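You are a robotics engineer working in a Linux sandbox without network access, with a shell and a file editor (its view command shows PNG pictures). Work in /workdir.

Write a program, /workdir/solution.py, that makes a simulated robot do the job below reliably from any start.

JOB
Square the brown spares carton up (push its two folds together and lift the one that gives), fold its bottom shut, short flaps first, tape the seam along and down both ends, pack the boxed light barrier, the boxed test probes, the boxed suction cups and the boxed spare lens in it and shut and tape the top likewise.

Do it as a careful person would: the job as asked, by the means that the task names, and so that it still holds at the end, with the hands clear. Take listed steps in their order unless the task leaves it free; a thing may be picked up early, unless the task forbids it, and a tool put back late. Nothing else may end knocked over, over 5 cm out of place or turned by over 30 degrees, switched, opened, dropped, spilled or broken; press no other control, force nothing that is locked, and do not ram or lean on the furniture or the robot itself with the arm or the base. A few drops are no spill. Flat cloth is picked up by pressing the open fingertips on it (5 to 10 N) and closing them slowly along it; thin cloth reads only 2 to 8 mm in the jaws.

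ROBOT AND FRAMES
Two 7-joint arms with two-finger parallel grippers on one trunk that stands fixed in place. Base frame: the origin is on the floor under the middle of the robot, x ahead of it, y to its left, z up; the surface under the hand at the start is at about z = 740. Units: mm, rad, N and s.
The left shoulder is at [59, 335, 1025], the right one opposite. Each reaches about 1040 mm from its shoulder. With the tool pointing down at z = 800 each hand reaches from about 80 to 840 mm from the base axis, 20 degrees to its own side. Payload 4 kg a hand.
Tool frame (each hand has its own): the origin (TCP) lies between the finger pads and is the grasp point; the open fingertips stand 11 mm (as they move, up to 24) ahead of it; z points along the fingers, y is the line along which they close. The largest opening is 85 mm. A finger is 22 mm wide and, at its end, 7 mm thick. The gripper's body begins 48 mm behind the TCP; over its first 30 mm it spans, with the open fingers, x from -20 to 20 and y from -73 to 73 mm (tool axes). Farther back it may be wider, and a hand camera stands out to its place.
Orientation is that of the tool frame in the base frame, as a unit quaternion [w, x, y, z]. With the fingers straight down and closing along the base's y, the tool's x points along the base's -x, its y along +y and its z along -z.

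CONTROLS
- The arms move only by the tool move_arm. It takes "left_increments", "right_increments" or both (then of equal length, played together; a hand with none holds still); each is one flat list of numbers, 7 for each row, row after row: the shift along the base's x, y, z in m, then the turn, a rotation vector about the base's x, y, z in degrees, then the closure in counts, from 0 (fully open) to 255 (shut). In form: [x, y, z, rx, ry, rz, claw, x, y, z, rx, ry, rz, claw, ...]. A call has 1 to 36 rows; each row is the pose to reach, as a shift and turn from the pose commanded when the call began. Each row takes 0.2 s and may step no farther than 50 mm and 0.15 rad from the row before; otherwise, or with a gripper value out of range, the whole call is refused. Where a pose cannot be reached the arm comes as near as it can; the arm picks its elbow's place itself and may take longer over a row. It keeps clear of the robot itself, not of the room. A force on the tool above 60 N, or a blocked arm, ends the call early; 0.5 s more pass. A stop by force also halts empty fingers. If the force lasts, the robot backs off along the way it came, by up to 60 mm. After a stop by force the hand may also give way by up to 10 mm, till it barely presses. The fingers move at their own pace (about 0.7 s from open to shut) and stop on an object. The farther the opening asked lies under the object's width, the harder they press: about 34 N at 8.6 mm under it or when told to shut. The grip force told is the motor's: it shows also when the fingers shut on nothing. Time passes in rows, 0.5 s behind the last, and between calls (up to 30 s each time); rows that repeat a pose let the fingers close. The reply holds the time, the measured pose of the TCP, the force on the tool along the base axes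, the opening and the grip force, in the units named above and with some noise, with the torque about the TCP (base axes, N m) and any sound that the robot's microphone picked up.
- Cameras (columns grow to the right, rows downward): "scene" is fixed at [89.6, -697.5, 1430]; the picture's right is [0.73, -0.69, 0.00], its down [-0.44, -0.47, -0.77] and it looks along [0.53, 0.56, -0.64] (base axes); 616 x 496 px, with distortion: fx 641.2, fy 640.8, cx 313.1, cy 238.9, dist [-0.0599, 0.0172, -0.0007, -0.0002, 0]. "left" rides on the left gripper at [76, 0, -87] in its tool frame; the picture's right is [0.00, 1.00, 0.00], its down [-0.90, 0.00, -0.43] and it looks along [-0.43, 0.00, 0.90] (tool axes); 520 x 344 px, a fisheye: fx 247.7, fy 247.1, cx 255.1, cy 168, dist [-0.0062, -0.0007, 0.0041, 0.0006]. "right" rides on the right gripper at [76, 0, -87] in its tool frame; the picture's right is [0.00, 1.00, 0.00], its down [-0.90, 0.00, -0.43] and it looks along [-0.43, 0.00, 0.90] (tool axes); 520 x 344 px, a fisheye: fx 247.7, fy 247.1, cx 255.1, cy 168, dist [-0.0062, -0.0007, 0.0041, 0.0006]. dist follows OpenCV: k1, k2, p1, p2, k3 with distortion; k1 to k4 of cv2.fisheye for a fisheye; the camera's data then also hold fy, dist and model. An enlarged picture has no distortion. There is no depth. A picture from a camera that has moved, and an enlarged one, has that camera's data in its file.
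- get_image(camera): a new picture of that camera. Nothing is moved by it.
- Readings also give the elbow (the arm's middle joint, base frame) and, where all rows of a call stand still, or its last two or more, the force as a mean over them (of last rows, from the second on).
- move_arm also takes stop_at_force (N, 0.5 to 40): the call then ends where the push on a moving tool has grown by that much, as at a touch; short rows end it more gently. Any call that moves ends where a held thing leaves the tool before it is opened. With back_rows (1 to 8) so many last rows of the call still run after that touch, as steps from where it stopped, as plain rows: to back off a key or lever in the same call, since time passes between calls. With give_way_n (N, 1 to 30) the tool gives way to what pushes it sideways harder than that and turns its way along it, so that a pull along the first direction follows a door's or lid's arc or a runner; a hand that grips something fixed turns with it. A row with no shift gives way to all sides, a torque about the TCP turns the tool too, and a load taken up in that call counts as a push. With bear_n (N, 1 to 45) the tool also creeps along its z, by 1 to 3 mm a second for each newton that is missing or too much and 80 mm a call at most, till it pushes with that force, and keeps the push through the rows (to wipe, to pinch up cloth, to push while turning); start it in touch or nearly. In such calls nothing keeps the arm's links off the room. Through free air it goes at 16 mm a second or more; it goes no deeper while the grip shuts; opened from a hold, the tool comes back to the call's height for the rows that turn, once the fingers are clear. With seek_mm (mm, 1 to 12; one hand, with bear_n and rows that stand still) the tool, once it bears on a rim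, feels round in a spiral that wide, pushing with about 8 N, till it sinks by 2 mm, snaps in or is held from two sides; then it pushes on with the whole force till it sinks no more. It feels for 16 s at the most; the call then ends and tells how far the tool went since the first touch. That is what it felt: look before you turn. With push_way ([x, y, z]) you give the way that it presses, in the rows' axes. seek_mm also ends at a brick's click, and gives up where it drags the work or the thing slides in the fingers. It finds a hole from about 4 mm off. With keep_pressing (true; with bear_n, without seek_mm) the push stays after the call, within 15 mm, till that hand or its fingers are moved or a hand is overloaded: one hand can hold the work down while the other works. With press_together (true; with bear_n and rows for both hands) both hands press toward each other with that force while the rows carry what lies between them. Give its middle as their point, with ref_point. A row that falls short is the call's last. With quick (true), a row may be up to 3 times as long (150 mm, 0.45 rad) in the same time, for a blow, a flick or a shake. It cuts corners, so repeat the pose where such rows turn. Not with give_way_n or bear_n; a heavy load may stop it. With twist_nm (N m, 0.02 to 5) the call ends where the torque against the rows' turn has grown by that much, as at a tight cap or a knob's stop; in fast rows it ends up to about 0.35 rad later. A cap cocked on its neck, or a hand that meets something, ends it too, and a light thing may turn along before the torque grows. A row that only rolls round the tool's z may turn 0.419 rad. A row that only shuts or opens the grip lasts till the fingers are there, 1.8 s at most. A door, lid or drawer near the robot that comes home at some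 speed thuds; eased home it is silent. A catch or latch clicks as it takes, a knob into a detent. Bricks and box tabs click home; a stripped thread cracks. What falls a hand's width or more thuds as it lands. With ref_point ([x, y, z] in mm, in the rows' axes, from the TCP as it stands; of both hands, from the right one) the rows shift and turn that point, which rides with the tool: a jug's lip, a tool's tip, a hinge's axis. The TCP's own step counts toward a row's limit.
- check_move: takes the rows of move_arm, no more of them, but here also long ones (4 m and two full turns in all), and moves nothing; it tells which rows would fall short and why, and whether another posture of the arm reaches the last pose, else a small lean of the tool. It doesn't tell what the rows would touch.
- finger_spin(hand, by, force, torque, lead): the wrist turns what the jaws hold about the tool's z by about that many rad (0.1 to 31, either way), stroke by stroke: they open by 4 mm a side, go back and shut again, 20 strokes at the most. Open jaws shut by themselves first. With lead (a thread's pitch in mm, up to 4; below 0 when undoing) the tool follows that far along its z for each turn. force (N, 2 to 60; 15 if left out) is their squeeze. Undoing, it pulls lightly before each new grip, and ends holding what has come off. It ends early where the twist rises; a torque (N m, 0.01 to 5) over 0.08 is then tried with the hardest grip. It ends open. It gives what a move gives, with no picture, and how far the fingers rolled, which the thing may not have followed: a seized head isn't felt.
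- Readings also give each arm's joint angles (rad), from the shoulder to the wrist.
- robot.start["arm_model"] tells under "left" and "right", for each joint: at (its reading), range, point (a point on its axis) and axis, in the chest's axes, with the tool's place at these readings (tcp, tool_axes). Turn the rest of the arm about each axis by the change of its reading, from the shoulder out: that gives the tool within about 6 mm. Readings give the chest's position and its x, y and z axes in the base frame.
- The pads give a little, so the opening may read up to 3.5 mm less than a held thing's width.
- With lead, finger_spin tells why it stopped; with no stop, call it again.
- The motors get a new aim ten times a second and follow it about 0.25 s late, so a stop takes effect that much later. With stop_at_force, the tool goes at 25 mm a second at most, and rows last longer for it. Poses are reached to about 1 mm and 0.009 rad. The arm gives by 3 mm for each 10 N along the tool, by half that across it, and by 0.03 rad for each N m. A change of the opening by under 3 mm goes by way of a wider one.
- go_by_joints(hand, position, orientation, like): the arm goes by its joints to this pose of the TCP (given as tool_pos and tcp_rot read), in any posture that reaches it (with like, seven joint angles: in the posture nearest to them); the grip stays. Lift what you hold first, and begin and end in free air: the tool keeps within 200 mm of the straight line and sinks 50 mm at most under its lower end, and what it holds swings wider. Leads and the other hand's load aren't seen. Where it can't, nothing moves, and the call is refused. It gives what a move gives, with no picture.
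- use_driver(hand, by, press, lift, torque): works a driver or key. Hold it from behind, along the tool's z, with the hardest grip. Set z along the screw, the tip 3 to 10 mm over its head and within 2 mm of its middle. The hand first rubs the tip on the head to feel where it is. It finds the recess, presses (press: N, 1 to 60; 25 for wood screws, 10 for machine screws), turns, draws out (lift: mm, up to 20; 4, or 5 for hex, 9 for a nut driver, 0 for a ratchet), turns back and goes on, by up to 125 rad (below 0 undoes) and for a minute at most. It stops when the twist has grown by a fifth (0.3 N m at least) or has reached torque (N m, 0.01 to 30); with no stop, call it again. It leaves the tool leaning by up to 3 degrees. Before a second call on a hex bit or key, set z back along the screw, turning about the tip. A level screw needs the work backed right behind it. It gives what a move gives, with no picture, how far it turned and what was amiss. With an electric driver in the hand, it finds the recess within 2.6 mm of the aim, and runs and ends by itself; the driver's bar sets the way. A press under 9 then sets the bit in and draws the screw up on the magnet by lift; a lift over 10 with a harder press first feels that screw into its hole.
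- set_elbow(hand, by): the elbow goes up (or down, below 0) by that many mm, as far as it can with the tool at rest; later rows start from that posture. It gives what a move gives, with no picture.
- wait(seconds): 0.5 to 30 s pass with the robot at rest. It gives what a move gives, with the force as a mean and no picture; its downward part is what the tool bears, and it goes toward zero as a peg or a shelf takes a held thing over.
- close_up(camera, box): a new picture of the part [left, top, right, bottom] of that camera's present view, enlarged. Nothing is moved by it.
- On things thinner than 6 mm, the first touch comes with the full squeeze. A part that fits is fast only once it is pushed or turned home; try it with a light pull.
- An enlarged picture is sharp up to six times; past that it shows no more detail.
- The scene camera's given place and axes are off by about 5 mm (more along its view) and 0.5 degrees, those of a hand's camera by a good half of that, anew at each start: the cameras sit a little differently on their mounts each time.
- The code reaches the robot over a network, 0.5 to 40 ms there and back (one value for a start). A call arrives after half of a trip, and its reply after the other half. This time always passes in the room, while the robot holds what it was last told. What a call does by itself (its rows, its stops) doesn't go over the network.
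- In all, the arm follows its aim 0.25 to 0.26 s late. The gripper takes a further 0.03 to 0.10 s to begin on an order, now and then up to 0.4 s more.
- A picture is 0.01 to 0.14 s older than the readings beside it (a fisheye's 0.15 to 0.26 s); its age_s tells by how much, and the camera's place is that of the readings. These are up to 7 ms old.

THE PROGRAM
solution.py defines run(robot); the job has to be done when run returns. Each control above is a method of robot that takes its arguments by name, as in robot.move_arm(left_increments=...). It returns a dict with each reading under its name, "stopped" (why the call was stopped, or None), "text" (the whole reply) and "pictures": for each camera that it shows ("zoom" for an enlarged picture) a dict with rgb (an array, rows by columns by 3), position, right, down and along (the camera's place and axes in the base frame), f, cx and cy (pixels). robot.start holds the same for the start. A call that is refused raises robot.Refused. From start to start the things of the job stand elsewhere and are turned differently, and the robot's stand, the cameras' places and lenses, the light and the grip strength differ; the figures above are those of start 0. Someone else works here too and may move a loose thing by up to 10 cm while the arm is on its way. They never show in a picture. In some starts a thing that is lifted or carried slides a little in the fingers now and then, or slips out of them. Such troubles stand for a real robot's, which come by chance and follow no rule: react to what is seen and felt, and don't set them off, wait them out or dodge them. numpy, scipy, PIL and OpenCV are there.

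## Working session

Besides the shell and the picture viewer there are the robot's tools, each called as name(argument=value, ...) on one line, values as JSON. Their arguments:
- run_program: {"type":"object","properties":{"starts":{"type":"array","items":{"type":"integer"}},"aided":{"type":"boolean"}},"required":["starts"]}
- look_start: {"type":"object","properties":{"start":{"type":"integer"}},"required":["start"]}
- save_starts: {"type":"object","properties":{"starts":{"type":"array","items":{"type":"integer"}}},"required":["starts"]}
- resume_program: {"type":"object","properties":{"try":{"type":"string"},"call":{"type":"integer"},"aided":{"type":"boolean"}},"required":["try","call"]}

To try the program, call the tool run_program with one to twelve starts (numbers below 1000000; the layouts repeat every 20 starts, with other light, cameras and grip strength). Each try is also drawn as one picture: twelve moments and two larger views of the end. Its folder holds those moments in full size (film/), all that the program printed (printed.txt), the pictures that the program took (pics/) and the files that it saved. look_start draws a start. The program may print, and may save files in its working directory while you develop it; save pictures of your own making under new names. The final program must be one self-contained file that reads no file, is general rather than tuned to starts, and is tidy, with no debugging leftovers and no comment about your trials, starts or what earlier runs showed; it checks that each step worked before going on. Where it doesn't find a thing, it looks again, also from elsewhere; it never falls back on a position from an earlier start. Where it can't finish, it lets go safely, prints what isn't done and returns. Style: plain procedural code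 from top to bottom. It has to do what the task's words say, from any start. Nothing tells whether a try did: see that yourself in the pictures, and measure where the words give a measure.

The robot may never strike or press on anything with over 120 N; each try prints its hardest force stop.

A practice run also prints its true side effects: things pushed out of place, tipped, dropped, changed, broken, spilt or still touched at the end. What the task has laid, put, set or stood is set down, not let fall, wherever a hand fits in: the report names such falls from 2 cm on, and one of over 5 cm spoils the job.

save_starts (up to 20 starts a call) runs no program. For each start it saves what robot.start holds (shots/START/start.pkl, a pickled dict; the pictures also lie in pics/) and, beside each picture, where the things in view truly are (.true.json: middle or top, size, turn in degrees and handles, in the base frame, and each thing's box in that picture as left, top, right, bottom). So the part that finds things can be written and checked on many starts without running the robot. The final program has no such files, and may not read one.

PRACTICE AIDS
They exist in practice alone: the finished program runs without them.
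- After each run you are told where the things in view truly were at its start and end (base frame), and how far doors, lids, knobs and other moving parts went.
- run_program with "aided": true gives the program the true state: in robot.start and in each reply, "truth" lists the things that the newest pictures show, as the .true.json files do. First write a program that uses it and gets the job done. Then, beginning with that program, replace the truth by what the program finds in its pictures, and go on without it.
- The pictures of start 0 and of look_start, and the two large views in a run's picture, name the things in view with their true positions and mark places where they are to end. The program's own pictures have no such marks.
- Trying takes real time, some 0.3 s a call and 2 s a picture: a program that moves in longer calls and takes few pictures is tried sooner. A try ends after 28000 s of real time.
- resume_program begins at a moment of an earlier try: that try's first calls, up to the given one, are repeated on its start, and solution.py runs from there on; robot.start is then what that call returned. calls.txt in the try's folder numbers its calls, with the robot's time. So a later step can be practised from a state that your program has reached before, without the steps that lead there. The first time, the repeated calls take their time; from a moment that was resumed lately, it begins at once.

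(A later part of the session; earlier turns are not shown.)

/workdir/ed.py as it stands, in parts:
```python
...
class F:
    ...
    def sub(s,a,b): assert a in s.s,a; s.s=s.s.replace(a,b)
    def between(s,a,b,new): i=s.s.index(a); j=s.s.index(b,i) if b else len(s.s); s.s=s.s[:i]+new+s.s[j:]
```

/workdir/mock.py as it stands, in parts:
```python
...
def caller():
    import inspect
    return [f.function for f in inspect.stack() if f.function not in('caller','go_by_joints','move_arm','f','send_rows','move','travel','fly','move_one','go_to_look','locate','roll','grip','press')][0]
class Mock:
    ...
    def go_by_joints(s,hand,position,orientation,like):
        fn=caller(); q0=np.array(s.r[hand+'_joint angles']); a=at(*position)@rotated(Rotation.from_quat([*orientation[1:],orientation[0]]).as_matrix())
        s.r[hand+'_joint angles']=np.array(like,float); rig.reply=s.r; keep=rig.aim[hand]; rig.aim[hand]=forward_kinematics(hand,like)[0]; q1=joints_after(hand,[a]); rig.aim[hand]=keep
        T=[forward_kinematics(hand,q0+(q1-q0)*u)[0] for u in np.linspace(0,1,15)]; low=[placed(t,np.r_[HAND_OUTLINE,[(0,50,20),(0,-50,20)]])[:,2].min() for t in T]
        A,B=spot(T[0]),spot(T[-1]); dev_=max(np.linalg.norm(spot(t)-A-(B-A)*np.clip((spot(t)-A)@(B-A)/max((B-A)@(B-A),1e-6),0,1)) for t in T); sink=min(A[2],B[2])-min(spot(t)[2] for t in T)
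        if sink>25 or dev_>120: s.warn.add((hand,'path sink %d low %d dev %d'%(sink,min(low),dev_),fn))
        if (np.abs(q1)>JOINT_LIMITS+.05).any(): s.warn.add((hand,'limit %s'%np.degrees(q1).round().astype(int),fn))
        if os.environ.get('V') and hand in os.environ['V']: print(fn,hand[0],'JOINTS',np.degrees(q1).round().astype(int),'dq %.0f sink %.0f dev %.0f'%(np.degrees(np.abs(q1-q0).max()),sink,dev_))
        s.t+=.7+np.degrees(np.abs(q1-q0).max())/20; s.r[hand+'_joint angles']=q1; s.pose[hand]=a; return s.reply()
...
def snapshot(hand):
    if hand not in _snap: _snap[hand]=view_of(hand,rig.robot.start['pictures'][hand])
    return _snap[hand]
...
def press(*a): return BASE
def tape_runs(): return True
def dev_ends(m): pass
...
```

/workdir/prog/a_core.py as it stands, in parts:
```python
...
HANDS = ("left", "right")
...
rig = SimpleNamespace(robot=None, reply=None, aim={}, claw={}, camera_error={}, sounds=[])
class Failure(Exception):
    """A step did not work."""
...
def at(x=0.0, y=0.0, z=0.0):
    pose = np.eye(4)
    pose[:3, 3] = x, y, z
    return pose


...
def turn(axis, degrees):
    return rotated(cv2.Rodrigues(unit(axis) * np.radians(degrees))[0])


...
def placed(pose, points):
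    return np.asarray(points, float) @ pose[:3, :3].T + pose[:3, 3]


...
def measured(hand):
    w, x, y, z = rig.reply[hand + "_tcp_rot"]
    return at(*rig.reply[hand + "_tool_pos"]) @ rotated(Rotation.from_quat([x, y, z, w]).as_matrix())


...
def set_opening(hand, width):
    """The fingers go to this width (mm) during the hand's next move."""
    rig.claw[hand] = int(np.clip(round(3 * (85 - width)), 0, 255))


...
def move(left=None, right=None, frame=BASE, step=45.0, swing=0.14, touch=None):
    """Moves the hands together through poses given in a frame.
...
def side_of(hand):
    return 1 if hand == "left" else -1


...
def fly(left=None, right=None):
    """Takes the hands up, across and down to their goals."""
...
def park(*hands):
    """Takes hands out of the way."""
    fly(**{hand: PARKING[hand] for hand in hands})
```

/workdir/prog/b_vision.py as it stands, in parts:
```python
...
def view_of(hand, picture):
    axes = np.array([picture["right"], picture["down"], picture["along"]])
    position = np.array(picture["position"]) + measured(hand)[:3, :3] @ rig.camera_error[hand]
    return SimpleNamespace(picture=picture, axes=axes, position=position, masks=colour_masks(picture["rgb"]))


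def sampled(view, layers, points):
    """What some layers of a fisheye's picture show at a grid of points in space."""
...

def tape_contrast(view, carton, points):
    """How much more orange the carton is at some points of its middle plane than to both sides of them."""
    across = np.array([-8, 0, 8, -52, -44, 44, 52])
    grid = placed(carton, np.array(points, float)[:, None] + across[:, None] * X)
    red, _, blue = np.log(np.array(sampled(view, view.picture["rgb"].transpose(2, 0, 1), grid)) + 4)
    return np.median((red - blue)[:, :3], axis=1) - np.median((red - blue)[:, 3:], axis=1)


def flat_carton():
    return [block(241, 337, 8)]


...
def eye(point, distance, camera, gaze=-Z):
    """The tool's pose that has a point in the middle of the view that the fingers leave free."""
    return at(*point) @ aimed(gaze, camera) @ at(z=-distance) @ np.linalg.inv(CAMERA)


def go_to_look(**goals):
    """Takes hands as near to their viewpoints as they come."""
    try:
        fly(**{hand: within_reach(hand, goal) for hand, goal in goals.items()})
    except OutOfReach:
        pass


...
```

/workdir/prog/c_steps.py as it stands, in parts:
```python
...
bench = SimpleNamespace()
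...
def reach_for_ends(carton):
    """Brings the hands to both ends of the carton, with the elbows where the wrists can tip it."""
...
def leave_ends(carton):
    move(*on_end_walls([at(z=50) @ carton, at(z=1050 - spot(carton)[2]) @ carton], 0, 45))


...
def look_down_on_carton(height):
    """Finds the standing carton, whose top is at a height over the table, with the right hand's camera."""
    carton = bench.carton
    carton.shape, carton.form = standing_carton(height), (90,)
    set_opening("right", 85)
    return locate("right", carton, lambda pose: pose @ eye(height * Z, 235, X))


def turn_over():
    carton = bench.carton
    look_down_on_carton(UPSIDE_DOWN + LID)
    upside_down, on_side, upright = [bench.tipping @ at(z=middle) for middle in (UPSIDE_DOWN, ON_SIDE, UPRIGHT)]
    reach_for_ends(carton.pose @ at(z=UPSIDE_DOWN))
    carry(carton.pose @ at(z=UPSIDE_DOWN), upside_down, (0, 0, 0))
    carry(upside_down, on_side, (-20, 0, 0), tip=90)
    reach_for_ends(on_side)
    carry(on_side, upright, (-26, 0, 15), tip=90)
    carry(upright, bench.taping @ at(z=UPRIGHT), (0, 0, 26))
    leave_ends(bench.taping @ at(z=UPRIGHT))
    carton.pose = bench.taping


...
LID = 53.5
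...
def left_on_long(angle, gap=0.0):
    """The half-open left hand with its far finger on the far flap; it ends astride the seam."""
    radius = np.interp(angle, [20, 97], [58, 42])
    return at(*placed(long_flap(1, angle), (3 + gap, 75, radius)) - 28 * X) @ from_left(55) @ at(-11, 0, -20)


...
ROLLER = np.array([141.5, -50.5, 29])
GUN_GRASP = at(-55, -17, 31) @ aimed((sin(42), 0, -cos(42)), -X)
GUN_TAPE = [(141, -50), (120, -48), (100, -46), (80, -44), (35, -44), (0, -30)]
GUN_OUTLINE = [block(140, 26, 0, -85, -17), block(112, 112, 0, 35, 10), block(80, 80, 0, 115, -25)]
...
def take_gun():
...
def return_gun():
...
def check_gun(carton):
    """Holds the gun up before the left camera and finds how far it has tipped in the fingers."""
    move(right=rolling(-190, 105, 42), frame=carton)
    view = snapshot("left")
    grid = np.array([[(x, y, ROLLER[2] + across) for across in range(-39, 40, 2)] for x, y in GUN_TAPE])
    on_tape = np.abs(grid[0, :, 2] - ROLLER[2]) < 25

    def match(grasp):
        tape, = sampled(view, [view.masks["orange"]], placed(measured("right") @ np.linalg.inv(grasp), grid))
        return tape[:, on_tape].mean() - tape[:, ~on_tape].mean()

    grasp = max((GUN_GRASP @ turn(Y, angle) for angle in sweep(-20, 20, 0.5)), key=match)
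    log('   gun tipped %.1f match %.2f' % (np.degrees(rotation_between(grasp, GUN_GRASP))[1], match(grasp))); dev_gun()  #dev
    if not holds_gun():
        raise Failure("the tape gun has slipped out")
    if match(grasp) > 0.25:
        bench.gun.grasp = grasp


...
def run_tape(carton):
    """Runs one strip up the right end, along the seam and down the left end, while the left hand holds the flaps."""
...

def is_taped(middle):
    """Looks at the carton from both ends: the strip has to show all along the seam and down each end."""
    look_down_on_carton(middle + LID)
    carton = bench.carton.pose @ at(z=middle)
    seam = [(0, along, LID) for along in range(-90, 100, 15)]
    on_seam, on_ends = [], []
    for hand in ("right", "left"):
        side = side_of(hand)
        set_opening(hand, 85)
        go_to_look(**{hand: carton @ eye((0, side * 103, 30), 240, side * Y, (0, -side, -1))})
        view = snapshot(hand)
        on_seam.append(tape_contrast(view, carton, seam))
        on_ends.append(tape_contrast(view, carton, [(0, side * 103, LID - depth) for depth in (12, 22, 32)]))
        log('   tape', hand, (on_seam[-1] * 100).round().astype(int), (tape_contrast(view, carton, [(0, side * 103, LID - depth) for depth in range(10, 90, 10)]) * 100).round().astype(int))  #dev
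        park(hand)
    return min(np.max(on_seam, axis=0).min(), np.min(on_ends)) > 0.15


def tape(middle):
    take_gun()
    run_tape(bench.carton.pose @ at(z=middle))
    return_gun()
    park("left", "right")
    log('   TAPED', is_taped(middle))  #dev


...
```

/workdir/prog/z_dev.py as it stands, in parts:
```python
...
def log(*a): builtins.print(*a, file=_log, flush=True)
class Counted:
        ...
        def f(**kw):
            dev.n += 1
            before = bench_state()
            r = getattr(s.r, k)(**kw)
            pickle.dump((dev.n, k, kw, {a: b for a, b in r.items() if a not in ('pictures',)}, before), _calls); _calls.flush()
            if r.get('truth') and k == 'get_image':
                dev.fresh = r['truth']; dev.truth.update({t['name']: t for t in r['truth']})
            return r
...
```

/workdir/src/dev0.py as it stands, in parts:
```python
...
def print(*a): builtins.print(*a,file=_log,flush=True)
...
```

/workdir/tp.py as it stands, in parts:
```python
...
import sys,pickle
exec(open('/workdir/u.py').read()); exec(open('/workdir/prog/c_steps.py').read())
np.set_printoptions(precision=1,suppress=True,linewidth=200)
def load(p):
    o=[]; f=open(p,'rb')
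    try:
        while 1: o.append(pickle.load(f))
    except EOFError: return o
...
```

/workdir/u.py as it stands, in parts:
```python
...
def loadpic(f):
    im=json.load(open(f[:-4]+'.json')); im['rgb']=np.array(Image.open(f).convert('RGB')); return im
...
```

View /workdir/v/a.png

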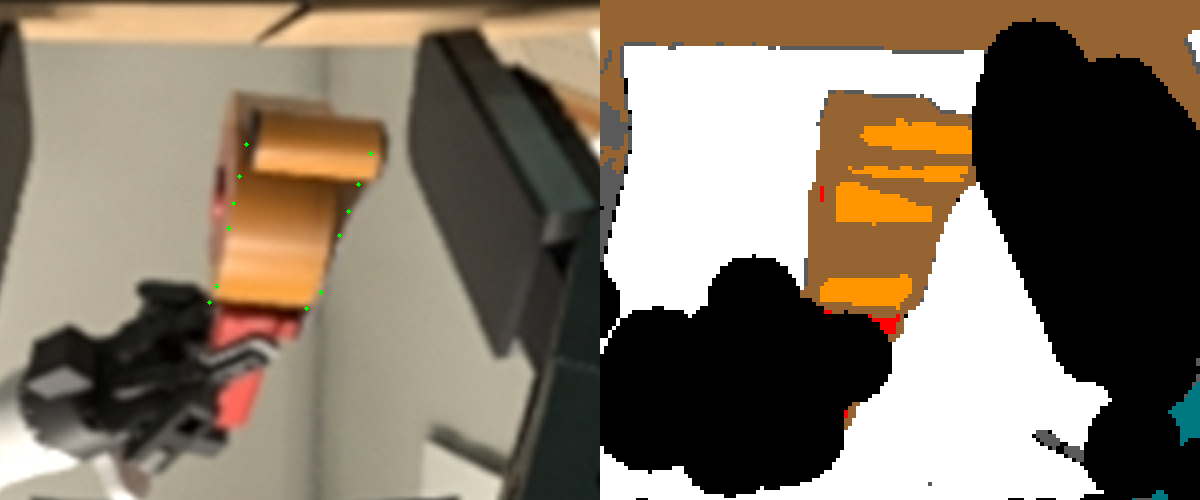

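```bash
cd /workdir; cat > e1.py <<'EOF'
from ed import F
with F('prog/b_vision.py') as f:
    f.between('def tape_contrast(view, carton, points):','def flat_carton():','''def tape_contrast(view, points, across):
    """How much more orange a view is on a band of the tape's width, through some points, than beside it."""
    offsets = np.arange(-41, 42, 2)
    grid = points[:, None] + offsets[:, None] * across
    red, _, blue = np.log(np.array(sampled(view, view.picture["rgb"].transpose(2, 0, 1), grid)) + 8)
    return (red - blue)[:, abs(offsets) < 24].mean(axis=1) - (red - blue)[:, abs(offsets) > 24].mean(axis=1)


''')
with F('prog/c_steps.py') as f:
    f.sub('GUN_TAPE = [(141, -50), (120, -48), (100, -46), (80, -44), (35, -44), (0, -30)]','GUN_TAPE = [(x, y, 29) for x, y in ((141, -50), (120, -48), (100, -46), (80, -44), (35, -44), (10, -38))]')
    f.between('''    grid = np.array([[(x, y, ROLLER''','''    grasp = max((GUN''','''
    def match(grasp):
        gun = measured("right") @ np.linalg.inv(grasp)
        return tape_contrast(view, placed(gun, GUN_TAPE), gun[:3, 2]).mean()

''')
    f.between('def is_taped(middle):','def tape(middle):','''def is_taped(middle):
    """Looks at the carton from above and from both ends: the strip has to show all along the seam and down each end."""
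    views = [look_down_on_carton(middle + LID)]
    carton = bench.carton.pose @ at(z=middle)
    on_ends = []
    for hand in ("right", "left"):
        side = side_of(hand)
        set_opening(hand, 85)
        go_to_look(**{hand: carton @ eye((0, side * 103, 30), 240, side * Y, (0, -side, -1))})
        views.append(snapshot(hand))
        end = placed(carton, [(0, side * 103, LID - depth) for depth in (14, 24, 34)])
        on_ends.append(tape_contrast(views[-1], end, carton[:3, 0]))
        log('   tape', hand, (tape_contrast(views[-1], placed(carton, [(0, side * 103, LID - depth) for depth in range(10, 90, 5)]), carton[:3, 0]) * 100).round().astype(int))  #dev
        park(hand)
    seam = placed(carton, [(0, along, LID) for along in range(-80, 90, 16)])
    on_seam = np.max([tape_contrast(view, seam, carton[:3, 0]) for view in views], axis=0)
    log('   tape top', (on_seam * 100).round().astype(int))  #dev
    return min(on_seam.min(), np.min(on_ends)) > 0.12


''')
EOF
python3 e1.py;  ./mk.sh a_core.py b_vision.py c_steps.py z_dev.py; cat > /tmp/v2.py <<'EOF'
exec(open('/workdir/tp.py').read().split("if __name__")[0])
for d,d0,n,k in (('058_start9','056_start9',209,-2),):
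    C0=load('/workdir/runs/'+d0+'/calls.pkl'); r=[c for c in C0 if c[0]==n][0]
    rig.reply=r[3]; rig.camera_error=r[4]['err']
    view=view_of('left',loadpic(sorted(glob.glob('/workdir/runs/'+d+'/pics/*left.png'))[k]))
    def match(grasp):
        gun = measured("right") @ np.linalg.inv(grasp)
        return tape_contrast(view, placed(gun, GUN_TAPE), gun[:3, 2]).mean()
    for a in range(-14,15,1): print(-a,'%.2f'%(match(GUN_GRASP@turn(Y,a))),end='; ')
EOF
python3 /tmp/v2.py; python3 mock.py 1 9 14 2>&1 | cut -c1-600
```

```text
14 0.30; 13 0.38; 12 0.48; 11 0.58; 10 0.69; 9 0.79; 8 0.88; 7 0.92; 6 0.92; 5 0.87; 4 0.81; 3 0.72; 2 0.61; 1 0.51; 0 0.41; -1 0.33; -2 0.26; -3 0.19; -4 0.13; -5 0.07; -6 0.00; -7 -0.05; -8 -0.10; -9 -0.14; -10 -0.15; -11 -0.16; -12 -0.16; -13 -0.15; -14 -0.14; The carton is packed, shut and taped.
1 t822 #332 l path sink 30 low 1064 dev 50 <genexpr>; l path sink 33 low 928 dev 43 <genexpr>; r J6 reach_for_ends; r path sink 28 low 985 dev 31 <genexpr>
The carton is packed, shut and taped.
9 t869 #349 l path sink 27 low 988 dev 39 <genexpr>; l path sink 30 low 1064 dev 50 <genexpr>; l path sink 33 low 928 dev 43 <genexpr>; r J6 reach_for_ends; r path sink 28 low 1076 dev 30 <genexpr>; r path sink 28 low 984 dev 31 <genexpr>
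The carton is packed, shut and taped.
14 t927 #362 l J6 reach_for_ends; l near carry; l path sink 32 low 1060 dev 61 <genexpr>; l path sink 40 low 919 dev 51 <genexpr>; r path sink 30 low 985 dev 37 <genexpr>; r path sink 91 low 892 dev 283 <genexpr>
```

```bash
cd /workdir; cat > e1.py <<'EOF'
from ed import F
with F('prog/c_steps.py') as f:
    f.sub('''    reach_for_ends(on_side)
''','''    leave_ends(on_side)
    reach_for_ends(on_side)
''')
with F('mock.py') as f:
    f.sub("not in('caller',","not in('<genexpr>','caller',")
    f.sub("if sink>25 or dev_>120","if sink>42 or dev_>120")
EOF
python3 e1.py;  ./mk.sh a_core.py b_vision.py c_steps.py z_dev.py; python3 mock.py $(seq 0 19) 2>&1 | grep -v "^The c"| cut -c1-300; V=right python3 mock.py 14 | grep -B12 -A3 "sink [5-9][0-9]" | cut -c1-120 | head -60
```

```text
0 t844 #340 
1 t816 #330 
2 t785 #312 
3 t828 #323 
4 t806 #319 l J7 put_box_down; l J7 release_box; l J7 take_box
5 t798 #319 
6 t841 #325 
7 t825 #323 
8 t872 #354 
9 t863 #347 
10 t813 #319 
11 t810 #321 
12 t818 #330 
13 t907 #360 
14 t912 #360 l near carry
15 t824 #330 
16 t787 #307 
17 t861 #336 
18 t808 #330 
19 t921 #370 
```

```bash
cd /workdir; cat > e1.py <<'EOF'
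from ed import F
with F('prog/c_steps.py') as f:
    f.between('def tape(middle):','# ---------------------------------------------------------------- the job','''def tape(middle):
    """Tapes the upper seam, whose flaps the left hand holds; a strip that falls short gets a second one over it."""
    for attempt in range(3):
        carton = bench.carton.pose @ at(z=middle)
        if attempt:
            set_opening("left", 55)
            fly(carton @ at(z=30) @ left_on_long(97))
            move(at(z=-7) @ left_on_long(97), frame=carton, step=8)
        take_gun()
        run_tape(carton)
        return_gun()
        park(*HANDS)
        if is_taped(middle):
            return
        log('   NOT TAPED')  #dev
    raise Failure("the strip falls short")


''')
EOF
python3 e1.py;  ./mk.sh a_core.py b_vision.py c_steps.py z_dev.py; sed -i 's/^def tape_runs(): return True/def tape_runs(): return True\ndef tape_contrast(*a): return np.ones(3)/' mock.py; python3 mock.py 1
```

```text
The carton is packed, shut and taped.
1 t805 #328 r path sink 51 low 965 dev 78 look_at_gun
```

run_program(starts=[9,17,19,41,48,54], aided=true)

```text
start 9: the program ran to its end; ended at 886 s after 412 calls; force stops 0; side effects: sp carton back top is still touched; sp carton front top is still touched; picture: runs/059_start9/film.png
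truly, at the start (base frame, mm): boxed light barrier middle [602.0, 5.0, 756.0], turned -57.0 degrees; brown spares carton inside top [500.0, -239.0, 813.0], turned -153.0 degrees; boxed test probes middle [471.0, -65.0, 753.0], turned 56.0 degrees; boxed suction cups middle [295.0, -51.0, 757.0], turned -84.0 degrees; boxed spare lens middle [503.0, 29.0, 760.0], turned -64.0 degrees; brown spares carton back top flap middle [435.0, -419.0, 751.0], turned to 0.0 degrees (shut 90.0, open 0.0); cream tape roll middle [330.0, 210.0, 764.0], turned -90.0 degrees; brown spares carton back wall middle [396.0, -342.0, 751.0], turned to 178.0 degrees (shut 90.0, open 0.0); cream tape roll middle [600.0, 200.0, 764.0], turned -90.0 degrees; brown spares carton front top flap middle [560.0, -355.0, 742.0], turned to 0.0 degrees (shut 90.0, open 0.0); red tape gun middle [439.0, -616.0, 769.0], turned 10.0 degrees; brown spares carton left top flap middle [585.0, -338.0, 748.0], turned to 0.0 degrees (shut 90.0, open 0.0); brown spares carton left wall middle [547.0, -265.0, 748.0], turned to 2.0 degrees (shut 90.0, open 0.0); brown spares carton back bottom flap middle [357.0, -265.0, 751.0], turned to 0.0 degrees (shut 90.0, open 0.0); brown spares carton right bottom flap middle [332.0, -283.0, 744.0], turned to -0.0 degrees (shut 90.0, open 0.0); brown spares carton left bottom flap middle [510.0, -192.0, 748.0], turned to 0.0 degrees (shut 90.0, open 0.0)
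truly, at the end (base frame, mm): brown spares carton middle [530.0, -179.0, 792.0], turned -82.0 degrees; brown spares carton left top flap middle [450.0, -125.0, 839.0], turned to 90.0 degrees (shut 90.0, open 0.0); brown spares carton left wall middle [444.0, -90.0, 792.0], turned to 88.6 degrees (shut 90.0, open 0.0); brown spares carton front top flap middle [495.0, -184.0, 843.0], turned to 90.3 degrees (shut 90.0, open 0.0); brown spares carton back top flap middle [424.0, -198.0, 843.0], turned to 90.3 degrees (shut 90.0, open 0.0); brown spares carton back wall middle [388.0, -203.0, 792.0], turned to 91.4 degrees (shut 90.0, open 0.0); brown spares carton right top flap middle [468.0, -257.0, 839.0], turned to 90.0 degrees (shut 90.0, open 0.0); brown spares carton right wall middle [474.0, -292.0, 792.0], turned to 88.6 degrees (shut 90.0, open 0.0); red tape gun middle [383.0, -672.0, 769.0], turned 26.0 degrees; cream tape roll middle [330.0, 210.0, 764.0], turned -90.0 degrees; cream tape roll middle [600.0, 200.0, 764.0], turned -90.0 degrees; leaflet middle [769.0, -310.0, 873.0], turned -90.0 degrees; brown tape roll middle [580.0, -810.0, 764.0], turned -90.0 degrees; brown tape roll middle [360.0, -810.0, 764.0], turned -90.0 degrees; black antistatic tote middle [800.0, 120.0, 767.0], turned -85.0 degrees; price list book middle [800.0, -730.0, 748.0], turned -85.0 degrees
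truly, parts that move: brown spares carton back top flap turns from 90 (shut) to 0 (open) degrees: 0 at the start, 0 to 90.3 on the way, 90.3 at the end; brown spares carton back wall turns from 90 (shut) to 0 (open) degrees: 178 at the start, 82.9 to 178 on the way, 91.4 at the end; brown spares carton front top flap turns from 90 (shut) to 0 (open) degrees: 0 at the start, -2.8 to 90.3 on the way, 90.3 at the end; brown spares carton left top flap turns from 90 (shut) to 0 (open) degrees: 0 at the start, 0 to 92.5 on the way, 90 at the end; brown spares carton left wall turns from 90 (shut) to 0 (open) degrees: 2 at the start, 2 to 97.2 on the way, 88.6 at the end; brown spares carton back bottom flap turns from 90 (shut) to 0 (open) degrees: 0 at the start, 0 to 90.4 on the way, 90 at the end; brown spares carton right bottom flap turns from 90 (shut) to 0 (open) degrees: -0 at the start, -0.1 to 93.6 on the way, 89.7 at the end; brown spares carton left bottom flap turns from 90 (shut) to 0 (open) degrees: 0 at the start, 0 to 94.8 on the way, 89.7 at the end
Stopped: the tape gun has slipped out. Not done: tape the top.

start 17: the program ran to its end; ended at 1001 s after 443 calls; force stops 0; side effects: none; picture: runs/059_start17/film.png
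truly, at the start (base frame, mm): brown spares carton middle [403.0, -125.0, 742.0], turned -143.0 degrees; boxed light barrier middle [304.0, 77.0, 756.0], turned -78.0 degrees; brown spares carton inside top [375.0, -89.0, 813.0], turned -143.0 degrees; boxed test probes middle [512.0, 52.0, 753.0], turned -174.0 degrees; boxed suction cups middle [228.0, -34.0, 757.0], turned -14.0 degrees; boxed spare lens middle [518.0, 165.0, 760.0], turned 122.0 degrees; brown spares carton front top flap middle [455.0, -193.0, 742.0], turned to 0.0 degrees (shut 90.0, open 0.0); brown spares carton back top flap middle [344.0, -278.0, 751.0], turned to 0.0 degrees (shut 90.0, open 0.0); brown spares carton left top flap middle [477.0, -172.0, 748.0], turned to 0.0 degrees (shut 90.0, open 0.0); red tape gun middle [389.0, -516.0, 769.0], turned 10.0 degrees; cream tape roll middle [550.0, 300.0, 764.0], turned -90.0 degrees; brown spares carton left wall middle [426.0, -107.0, 748.0], turned to 2.0 degrees (shut 90.0, open 0.0); brown spares carton back wall middle [291.0, -210.0, 751.0], turned to 178.0 degrees (shut 90.0, open 0.0); leaflet middle [745.0, -113.0, 873.0], turned -90.0 degrees; black antistatic tote middle [750.0, 220.0, 767.0], turned -85.0 degrees; brown spares carton left bottom flap middle [376.0, -41.0, 748.0], turned to 0.0 degrees (shut 90.0, open 0.0)
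truly, at the end (base frame, mm): brown spares carton middle [531.0, -194.0, 792.0], turned -81.0 degrees; red tape gun middle [395.0, -521.0, 769.0], turned 14.0 degrees; brown spares carton right top flap middle [470.0, -272.0, 839.0], turned to 90.0 degrees (shut 90.0, open 0.0); cream tape roll middle [550.0, 300.0, 764.0], turned -90.0 degrees; cream tape roll middle [280.0, 310.0, 764.0], turned -90.0 degrees; brown spares carton right wall middle [476.0, -307.0, 792.0], turned to 88.5 degrees (shut 90.0, open 0.0); brown spares carton back top flap middle [425.0, -213.0, 843.0], turned to 90.1 degrees (shut 90.0, open 0.0); brown tape roll middle [530.0, -710.0, 764.0], turned -90.0 degrees; brown tape roll middle [310.0, -710.0, 764.0], turned -90.0 degrees; brown spares carton front top flap middle [496.0, -199.0, 843.0], turned to 90.3 degrees (shut 90.0, open 0.0); brown spares carton back wall middle [390.0, -219.0, 792.0], turned to 91.5 degrees (shut 90.0, open 0.0)
truly, parts that move: brown spares carton front top flap turns from 90 (shut) to 0 (open) degrees: 0 at the start, -2.4 to 90.3 on the way, 90.3 at the end; brown spares carton back top flap turns from 90 (shut) to 0 (open) degrees: 0 at the start, -0.4 to 90.3 on the way, 90.1 at the end; brown spares carton left top flap turns from 90 (shut) to 0 (open) degrees: 0 at the start, 0 to 91.6 on the way, 90 at the end; brown spares carton left wall turns from 90 (shut) to 0 (open) degrees: 2 at the start, 2 to 96.6 on the way, 88.5 at the end; brown spares carton back wall turns from 90 (shut) to 0 (open) degrees: 178 at the start, 83.4 to 178 on the way, 91.5 at the end; brown spares carton left bottom flap turns from 90 (shut) to 0 (open) degrees: 0 at the start, 0 to 95 on the way, 89.7 at the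 end; brown spares carton right bottom flap turns from 90 (shut) to 0 (open) degrees: -0 at the start, -0 to 93.6 on the way, 89.7 at the end; brown spares carton back bottom flap turns from 90 (shut) to 0 (open) degrees: 0 at the start, 0 to 90.4 on the way, 90 at the end
The carton is packed, shut and taped.

start 19: the program ran to its end; ended at 1022 s after 460 calls; force stops 0; side effects: none; picture: runs/059_start19/film.png
truly, at the start (base frame, mm): brown spares carton middle [588.0, -124.0, 742.0], turned 148.0 degrees; boxed light barrier middle [399.0, 197.0, 756.0], turned -107.0 degrees; brown spares carton inside top [612.0, -87.0, 813.0], turned 148.0 degrees; boxed test probes middle [391.0, 84.0, 753.0], turned -133.0 degrees; boxed suction cups middle [490.0, 196.0, 757.0], turned 59.0 degrees; boxed spare lens middle [583.0, 267.0, 760.0], turned 47.0 degrees; brown spares carton front top flap middle [542.0, -197.0, 742.0], turned to 0.0 degrees (shut 90.0, open 0.0); brown spares carton left top flap middle [570.0, -210.0, 748.0], turned to 0.0 degrees (shut 90.0, open 0.0); brown spares carton left wall middle [614.0, -140.0, 748.0], turned to 2.0 degrees (shut 90.0, open 0.0); brown spares carton back top flap middle [424.0, -122.0, 751.0], turned to 0.0 degrees (shut 90.0, open 0.0); brown spares carton back wall middle [470.0, -49.0, 751.0], turned to 178.0 degrees (shut 90.0, open 0.0); brown spares carton right top flap middle [401.0, -102.0, 744.0], turned to -0.0 degrees (shut 90.0, open 0.0); brown spares carton right wall middle [445.0, -33.0, 744.0], turned to 2.0 degrees (shut 90.0, open 0.0); brown spares carton left bottom flap middle [658.0, -71.0, 748.0], turned to 0.0 degrees (shut 90.0, open 0.0); brown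 spares carton front bottom flap middle [635.0, -51.0, 742.0], turned to 0.0 degrees (shut 90.0, open 0.0); brown spares carton back bottom flap middle [517.0, 24.0, 751.0], turned to 0.0 degrees (shut 90.0, open 0.0)
truly, at the end (base frame, mm): brown spares carton middle [531.0, -185.0, 792.0], turned -78.0 degrees; cream tape roll middle [430.0, 360.0, 764.0], turned -90.0 degrees; red tape gun middle [541.0, -469.0, 769.0], turned 9.0 degrees; brown spares carton right top flap middle [475.0, -266.0, 839.0], turned to 90.0 degrees (shut 90.0, open 0.0); brown tape roll middle [460.0, -660.0, 764.0], turned -90.0 degrees; brown spares carton right wall middle [483.0, -301.0, 792.0], turned to 88.5 degrees (shut 90.0, open 0.0); brown spares carton back top flap middle [426.0, -211.0, 843.0], turned to 90.0 degrees (shut 90.0, open 0.0); brown spares carton front top flap middle [496.0, -192.0, 843.0], turned to 90.3 degrees (shut 90.0, open 0.0); brown spares carton back wall middle [391.0, -218.0, 792.0], turned to 91.5 degrees (shut 90.0, open 0.0)
truly, parts that move: brown spares carton front top flap turns from 90 (shut) to 0 (open) degrees: 0 at the start, -3.9 to 90.3 on the way, 90.3 at the end; brown spares carton left top flap turns from 90 (shut) to 0 (open) degrees: 0 at the start, 0 to 90.8 on the way, 90 at the end; brown spares carton left wall turns from 90 (shut) to 0 (open) degrees: 2 at the start, 2 to 96.9 on the way, 88.5 at the end; brown spares carton back top flap turns from 90 (shut) to 0 (open) degrees: 0 at the start, -0.7 to 90.3 on the way, 90 at the end; brown spares carton back wall turns from 90 (shut) to 0 (open) degrees: 178 at the start, 83.2 to 178 on the way, 91.5 at the end; brown spares carton right top flap turns from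 90 (shut) to 0 (open) degrees: -0 at the start, -0 to 90.9 on the way, 90 at the end; brown spares carton right wall turns from 90 (shut) to 0 (open) degrees: 2 at the start, 2 to 96.8 on the way, 88.5 at the end; brown spares carton left bottom flap turns from 90 (shut) to 0 (open) degrees: 0 at the start, 0 to 94.5 on the way, 89.7 at the end
The carton is packed, shut and taped.

start 41: the program ran to its end; ended at 938 s after 438 calls; force stops 0; side effects: none; picture: runs/059_start41/film.png
truly, at the start (base frame, mm): brown spares carton middle [406.0, -206.0, 742.0], turned -74.0 degrees; boxed light barrier middle [523.0, 175.0, 756.0], turned 17.0 degrees; brown spares carton inside top [363.0, -218.0, 813.0], turned -74.0 degrees; boxed test probes middle [375.0, -1.0, 753.0], turned 136.0 degrees; boxed suction cups middle [492.0, 66.0, 757.0], turned 0.0 degrees; boxed spare lens middle [488.0, -38.0, 760.0], turned -153.0 degrees; brown spares carton back wall middle [444.0, -341.0, 751.0], turned to 178.0 degrees (shut 90.0, open 0.0); brown spares carton back top flap middle [527.0, -317.0, 751.0], turned to 0.0 degrees (shut 90.0, open 0.0); brown spares carton right wall middle [453.0, -370.0, 744.0], turned to 2.0 degrees (shut 90.0, open 0.0); brown spares carton back bottom flap middle [361.0, -364.0, 751.0], turned to 0.0 degrees (shut 90.0, open 0.0); cream tape roll middle [380.0, 260.0, 764.0], turned -90.0 degrees; brown spares carton right top flap middle [532.0, -347.0, 744.0], turned to -0.0 degrees (shut 90.0, open 0.0); brown spares carton right bottom flap middle [373.0, -392.0, 744.0], turned to -0.0 degrees (shut 90.0, open 0.0); brown spares carton left wall middle [398.0, -177.0, 748.0], turned to 2.0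 degrees (shut 90.0, open 0.0); brown spares carton front top flap middle [489.0, -182.0, 742.0], turned to 0.0 degrees (shut 90.0, open 0.0); brown spares carton left top flap middle [477.0, -155.0, 748.0], turned to 0.0 degrees (shut 90.0, open 0.0)
truly, at the end (base frame, mm): brown spares carton middle [531.0, -188.0, 792.0], turned -80.0 degrees; cream tape roll middle [380.0, 260.0, 764.0], turned -90.0 degrees; red tape gun middle [492.0, -567.0, 769.0], turned 10.0 degrees; brown spares carton right top flap middle [471.0, -268.0, 839.0], turned to 90.0 degrees (shut 90.0, open 0.0); brown spares carton right wall middle [478.0, -303.0, 792.0], turned to 88.5 degrees (shut 90.0, open 0.0); brown spares carton back top flap middle [425.0, -210.0, 843.0], turned to 90.1 degrees (shut 90.0, open 0.0); cream tape roll middle [650.0, 250.0, 764.0], turned -90.0 degrees; brown tape roll middle [410.0, -760.0, 764.0], turned -90.0 degrees; brown spares carton front top flap middle [496.0, -194.0, 843.0], turned to 90.3 degrees (shut 90.0, open 0.0); brown spares carton back wall middle [390.0, -217.0, 792.0], turned to 91.5 degrees (shut 90.0, open 0.0)
truly, parts that move: brown spares carton back wall turns from 90 (shut) to 0 (open) degrees: 178 at the start, 82.5 to 178 on the way, 91.5 at the end; brown spares carton back top flap turns from 90 (shut) to 0 (open) degrees: 0 at the start, -0.3 to 90.3 on the way, 90.1 at the end; brown spares carton right wall turns from 90 (shut) to 0 (open) degrees: 2 at the start, 2 to 97.5 on the way, 88.5 at the end; brown spares carton back bottom flap turns from 90 (shut) to 0 (open) degrees: 0 at the start, 0 to 90.4 on the way, 90 at the end; brown spares carton right top flap turns from 90 (shut) to 0 (open) degrees: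 -0 at the start, -0 to 91.7 on the way, 90 at the end; brown spares carton right bottom flap turns from 90 (shut) to 0 (open) degrees: -0 at the start, -0 to 93.1 on the way, 89.7 at the end; brown spares carton left wall turns from 90 (shut) to 0 (open) degrees: 2 at the start, 2 to 97.5 on the way, 88.5 at the end; brown spares carton front top flap turns from 90 (shut) to 0 (open) degrees: 0 at the start, -5.3 to 90.4 on the way, 90.3 at the end
The carton is packed, shut and taped.

start 48: the program ran to its end; ended at 903 s after 416 calls; force stops 0; side effects: sp gun is still touched; picture: runs/059_start48/film.png
truly, at the start (base frame, mm): brown spares carton middle [469.0, -130.0, 742.0], turned -92.0 degrees; boxed light barrier middle [409.0, 35.0, 756.0], turned -21.0 degrees; brown spares carton inside top [425.0, -128.0, 813.0], turned -92.0 degrees; boxed test probes middle [627.0, 47.0, 753.0], turned 72.0 degrees; boxed suction cups middle [296.0, 20.0, 757.0], turned -165.0 degrees; boxed spare lens middle [431.0, 135.0, 760.0], turned 132.0 degrees; brown spares carton back wall middle [464.0, -269.0, 751.0], turned to 178.0 degrees (shut 90.0, open 0.0); brown spares carton back bottom flap middle [377.0, -266.0, 751.0], turned to 0.0 degrees (shut 90.0, open 0.0); brown spares carton back top flap middle [550.0, -273.0, 751.0], turned to 0.0 degrees (shut 90.0, open 0.0); cream tape roll middle [330.0, 310.0, 764.0], turned -90.0 degrees; red tape gun middle [439.0, -516.0, 769.0], turned 10.0 degrees; brown spares carton front bottom flap middle [383.0, -126.0, 742.0], turned to 0.0 degrees (shut 90.0, open 0.0); cream tape roll middle [600.0, 300.0, 764.0], turned -90.0 degrees; brown spares carton left wall middle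 [470.0, -100.0, 748.0], turned to 2.0 degrees (shut 90.0, open 0.0); brown spares carton front top flap middle [555.0, -133.0, 742.0], turned to 0.0 degrees (shut 90.0, open 0.0); brown spares carton left bottom flap middle [388.0, -96.0, 748.0], turned to 0.0 degrees (shut 90.0, open 0.0)
truly, at the end (base frame, mm): brown spares carton middle [535.0, -188.0, 792.0], turned -80.0 degrees; brown spares carton front top flap middle [500.0, -194.0, 843.0], turned to 90.3 degrees (shut 90.0, open 0.0); brown spares carton left top flap middle [455.0, -136.0, 839.0], turned to 90.0 degrees (shut 90.0, open 0.0); brown spares carton back top flap middle [430.0, -210.0, 843.0], turned to 90.1 degrees (shut 90.0, open 0.0); red tape gun middle [430.0, -9.0, 910.0], turned -84.0 degrees; brown spares carton left wall middle [448.0, -101.0, 792.0], turned to 88.4 degrees (shut 90.0, open 0.0); brown spares carton back wall middle [394.0, -216.0, 792.0], turned to 91.6 degrees (shut 90.0, open 0.0); brown spares carton left bottom flap middle [455.0, -136.0, 745.0], turned to 89.7 degrees (shut 90.0, open 0.0); leaflet middle [746.0, -226.0, 873.0], turned -93.0 degrees; cream tape roll middle [330.0, 310.0, 764.0], turned -90.0 degrees; cream tape roll middle [600.0, 300.0, 764.0], turned -90.0 degrees
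truly, parts that move: brown spares carton back wall turns from 90 (shut) to 0 (open) degrees: 178 at the start, 82.4 to 178 on the way, 91.6 at the end; brown spares carton back bottom flap turns from 90 (shut) to 0 (open) degrees: 0 at the start, -0.5 to 90.4 on the way, 90 at the end; brown spares carton back top flap turns from 90 (shut) to 0 (open) degrees: 0 at the start, -0.9 to 90.3 on the way, 90.1 at the end; brown spares carton front bottom flap turns from 90 (shut) to 0 (open) degrees: 0 at the start, 0 to 90.3 on the way, 90 at the end; brown spares carton left wall turns from 90 (shut) to 0 (open) degrees: 2 at the start, 2 to 97.6 on the way, 88.4 at the end; brown spares carton front top flap turns from 90 (shut) to 0 (open) degrees: 0 at the start, -3.7 to 90.3 on the way, 90.3 at the end; brown spares carton left bottom flap turns from 90 (shut) to 0 (open) degrees: 0 at the start, 0 to 94.9 on the way, 89.7 at the end; brown spares carton right wall turns from 90 (shut) to 0 (open) degrees: 2 at the start, 2 to 97.6 on the way, 88.4 at the end
Stopped: stopped in row 2 (right hand): the arm was blocked (forearm on the robot's body); the commanded pose is now the measured one. Not done: tape the top.

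start 54: the program ran to its end; ended at 1045 s after 469 calls; force stops 0; side effects: none; picture: runs/059_start54/film.png
truly, at the start (base frame, mm): brown spares carton middle [397.0, -17.0, 742.0], turned -104.0 degrees; boxed light barrier middle [277.0, 192.0, 756.0], turned -119.0 degrees; brown spares carton inside top [354.0, -6.0, 813.0], turned -104.0 degrees; boxed test probes middle [397.0, 262.0, 753.0], turned -151.0 degrees; boxed suction cups middle [475.0, 162.0, 757.0], turned 31.0 degrees; boxed spare lens middle [513.0, 257.0, 760.0], turned 149.0 degrees; cream tape roll middle [550.0, 400.0, 764.0], turned -90.0 degrees; cream tape roll middle [280.0, 410.0, 764.0], turned -90.0 degrees; brown spares carton back top flap middle [446.0, -174.0, 751.0], turned to 0.0 degrees (shut 90.0, open 0.0); brown spares carton back wall middle [362.0, -152.0, 751.0], turned to 178.0 degrees (shut 90.0, open 0.0); brown spares carton front top flap middle [480.0, -38.0, 742.0], turned to 0.0 degrees (shut 90.0, open 0.0); brown spares carton left top flap middle [484.0, -8.0, 748.0], turned to 0.0 degrees (shut 90.0, open 0.0); brown spares carton right top flap middle [434.0, -202.0, 744.0], turned to -0.0 degrees (shut 90.0, open 0.0); brown spares carton left wall middle [404.0, 13.0, 748.0], turned to 2.0 degrees (shut 90.0, open 0.0); brown spares carton right wall middle [355.0, -182.0, 744.0], turned to 2.0 degrees (shut 90.0, open 0.0); brown spares carton back bottom flap middle [278.0, -131.0, 751.0], turned to 0.0 degrees (shut 90.0, open 0.0)
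truly, at the end (base frame, mm): brown spares carton middle [534.0, -144.0, 792.0], turned -82.0 degrees; red tape gun middle [388.0, -417.0, 769.0], turned 9.0 degrees; brown tape roll middle [530.0, -610.0, 764.0], turned -90.0 degrees; brown tape roll middle [310.0, -610.0, 764.0], turned -90.0 degrees; cream tape roll middle [550.0, 400.0, 764.0], turned -90.0 degrees; cream tape roll middle [280.0, 410.0, 764.0], turned -90.0 degrees; brown spares carton right top flap middle [472.0, -222.0, 839.0], turned to 90.0 degrees (shut 90.0, open 0.0); brown spares carton right wall middle [478.0, -257.0, 792.0], turned to 88.5 degrees (shut 90.0, open 0.0)
truly, parts that move: brown spares carton back top flap turns from 90 (shut) to 0 (open) degrees: 0 at the start, 0 to 90.3 on the way, 90.1 at the end; brown spares carton back wall turns from 90 (shut) to 0 (open) degrees: 178 at the start, 84 to 178 on the way, 91.5 at the end; brown spares carton front top flap turns from 90 (shut) to 0 (open) degrees: 0 at the start, -2.9 to 90.3 on the way, 90.3 at the end; brown spares carton left top flap turns from 90 (shut) to 0 (open) degrees: 0 at the start, 0 to 91.4 on the way, 90 at the end; brown spares carton right top flap turns from 90 (shut) to 0 (open) degrees: -0 at the start, -0 to 91.8 on the way, 90 at the end; brown spares carton left wall turns from 90 (shut) to 0 (open) degrees: 2 at the start, 2 to 96 on the way, 88.5 at the end; brown spares carton right wall turns from 90 (shut) to 0 (open) degrees: 2 at the start, 2 to 96 on the way, 88.5 at the end; brown spares carton back bottom flap turns from 90 (shut) to 0 (open) degrees: 0 at the start, -0.3 to 90.4 on the way, 90 at the end
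The carton is packed, shut and taped.
```

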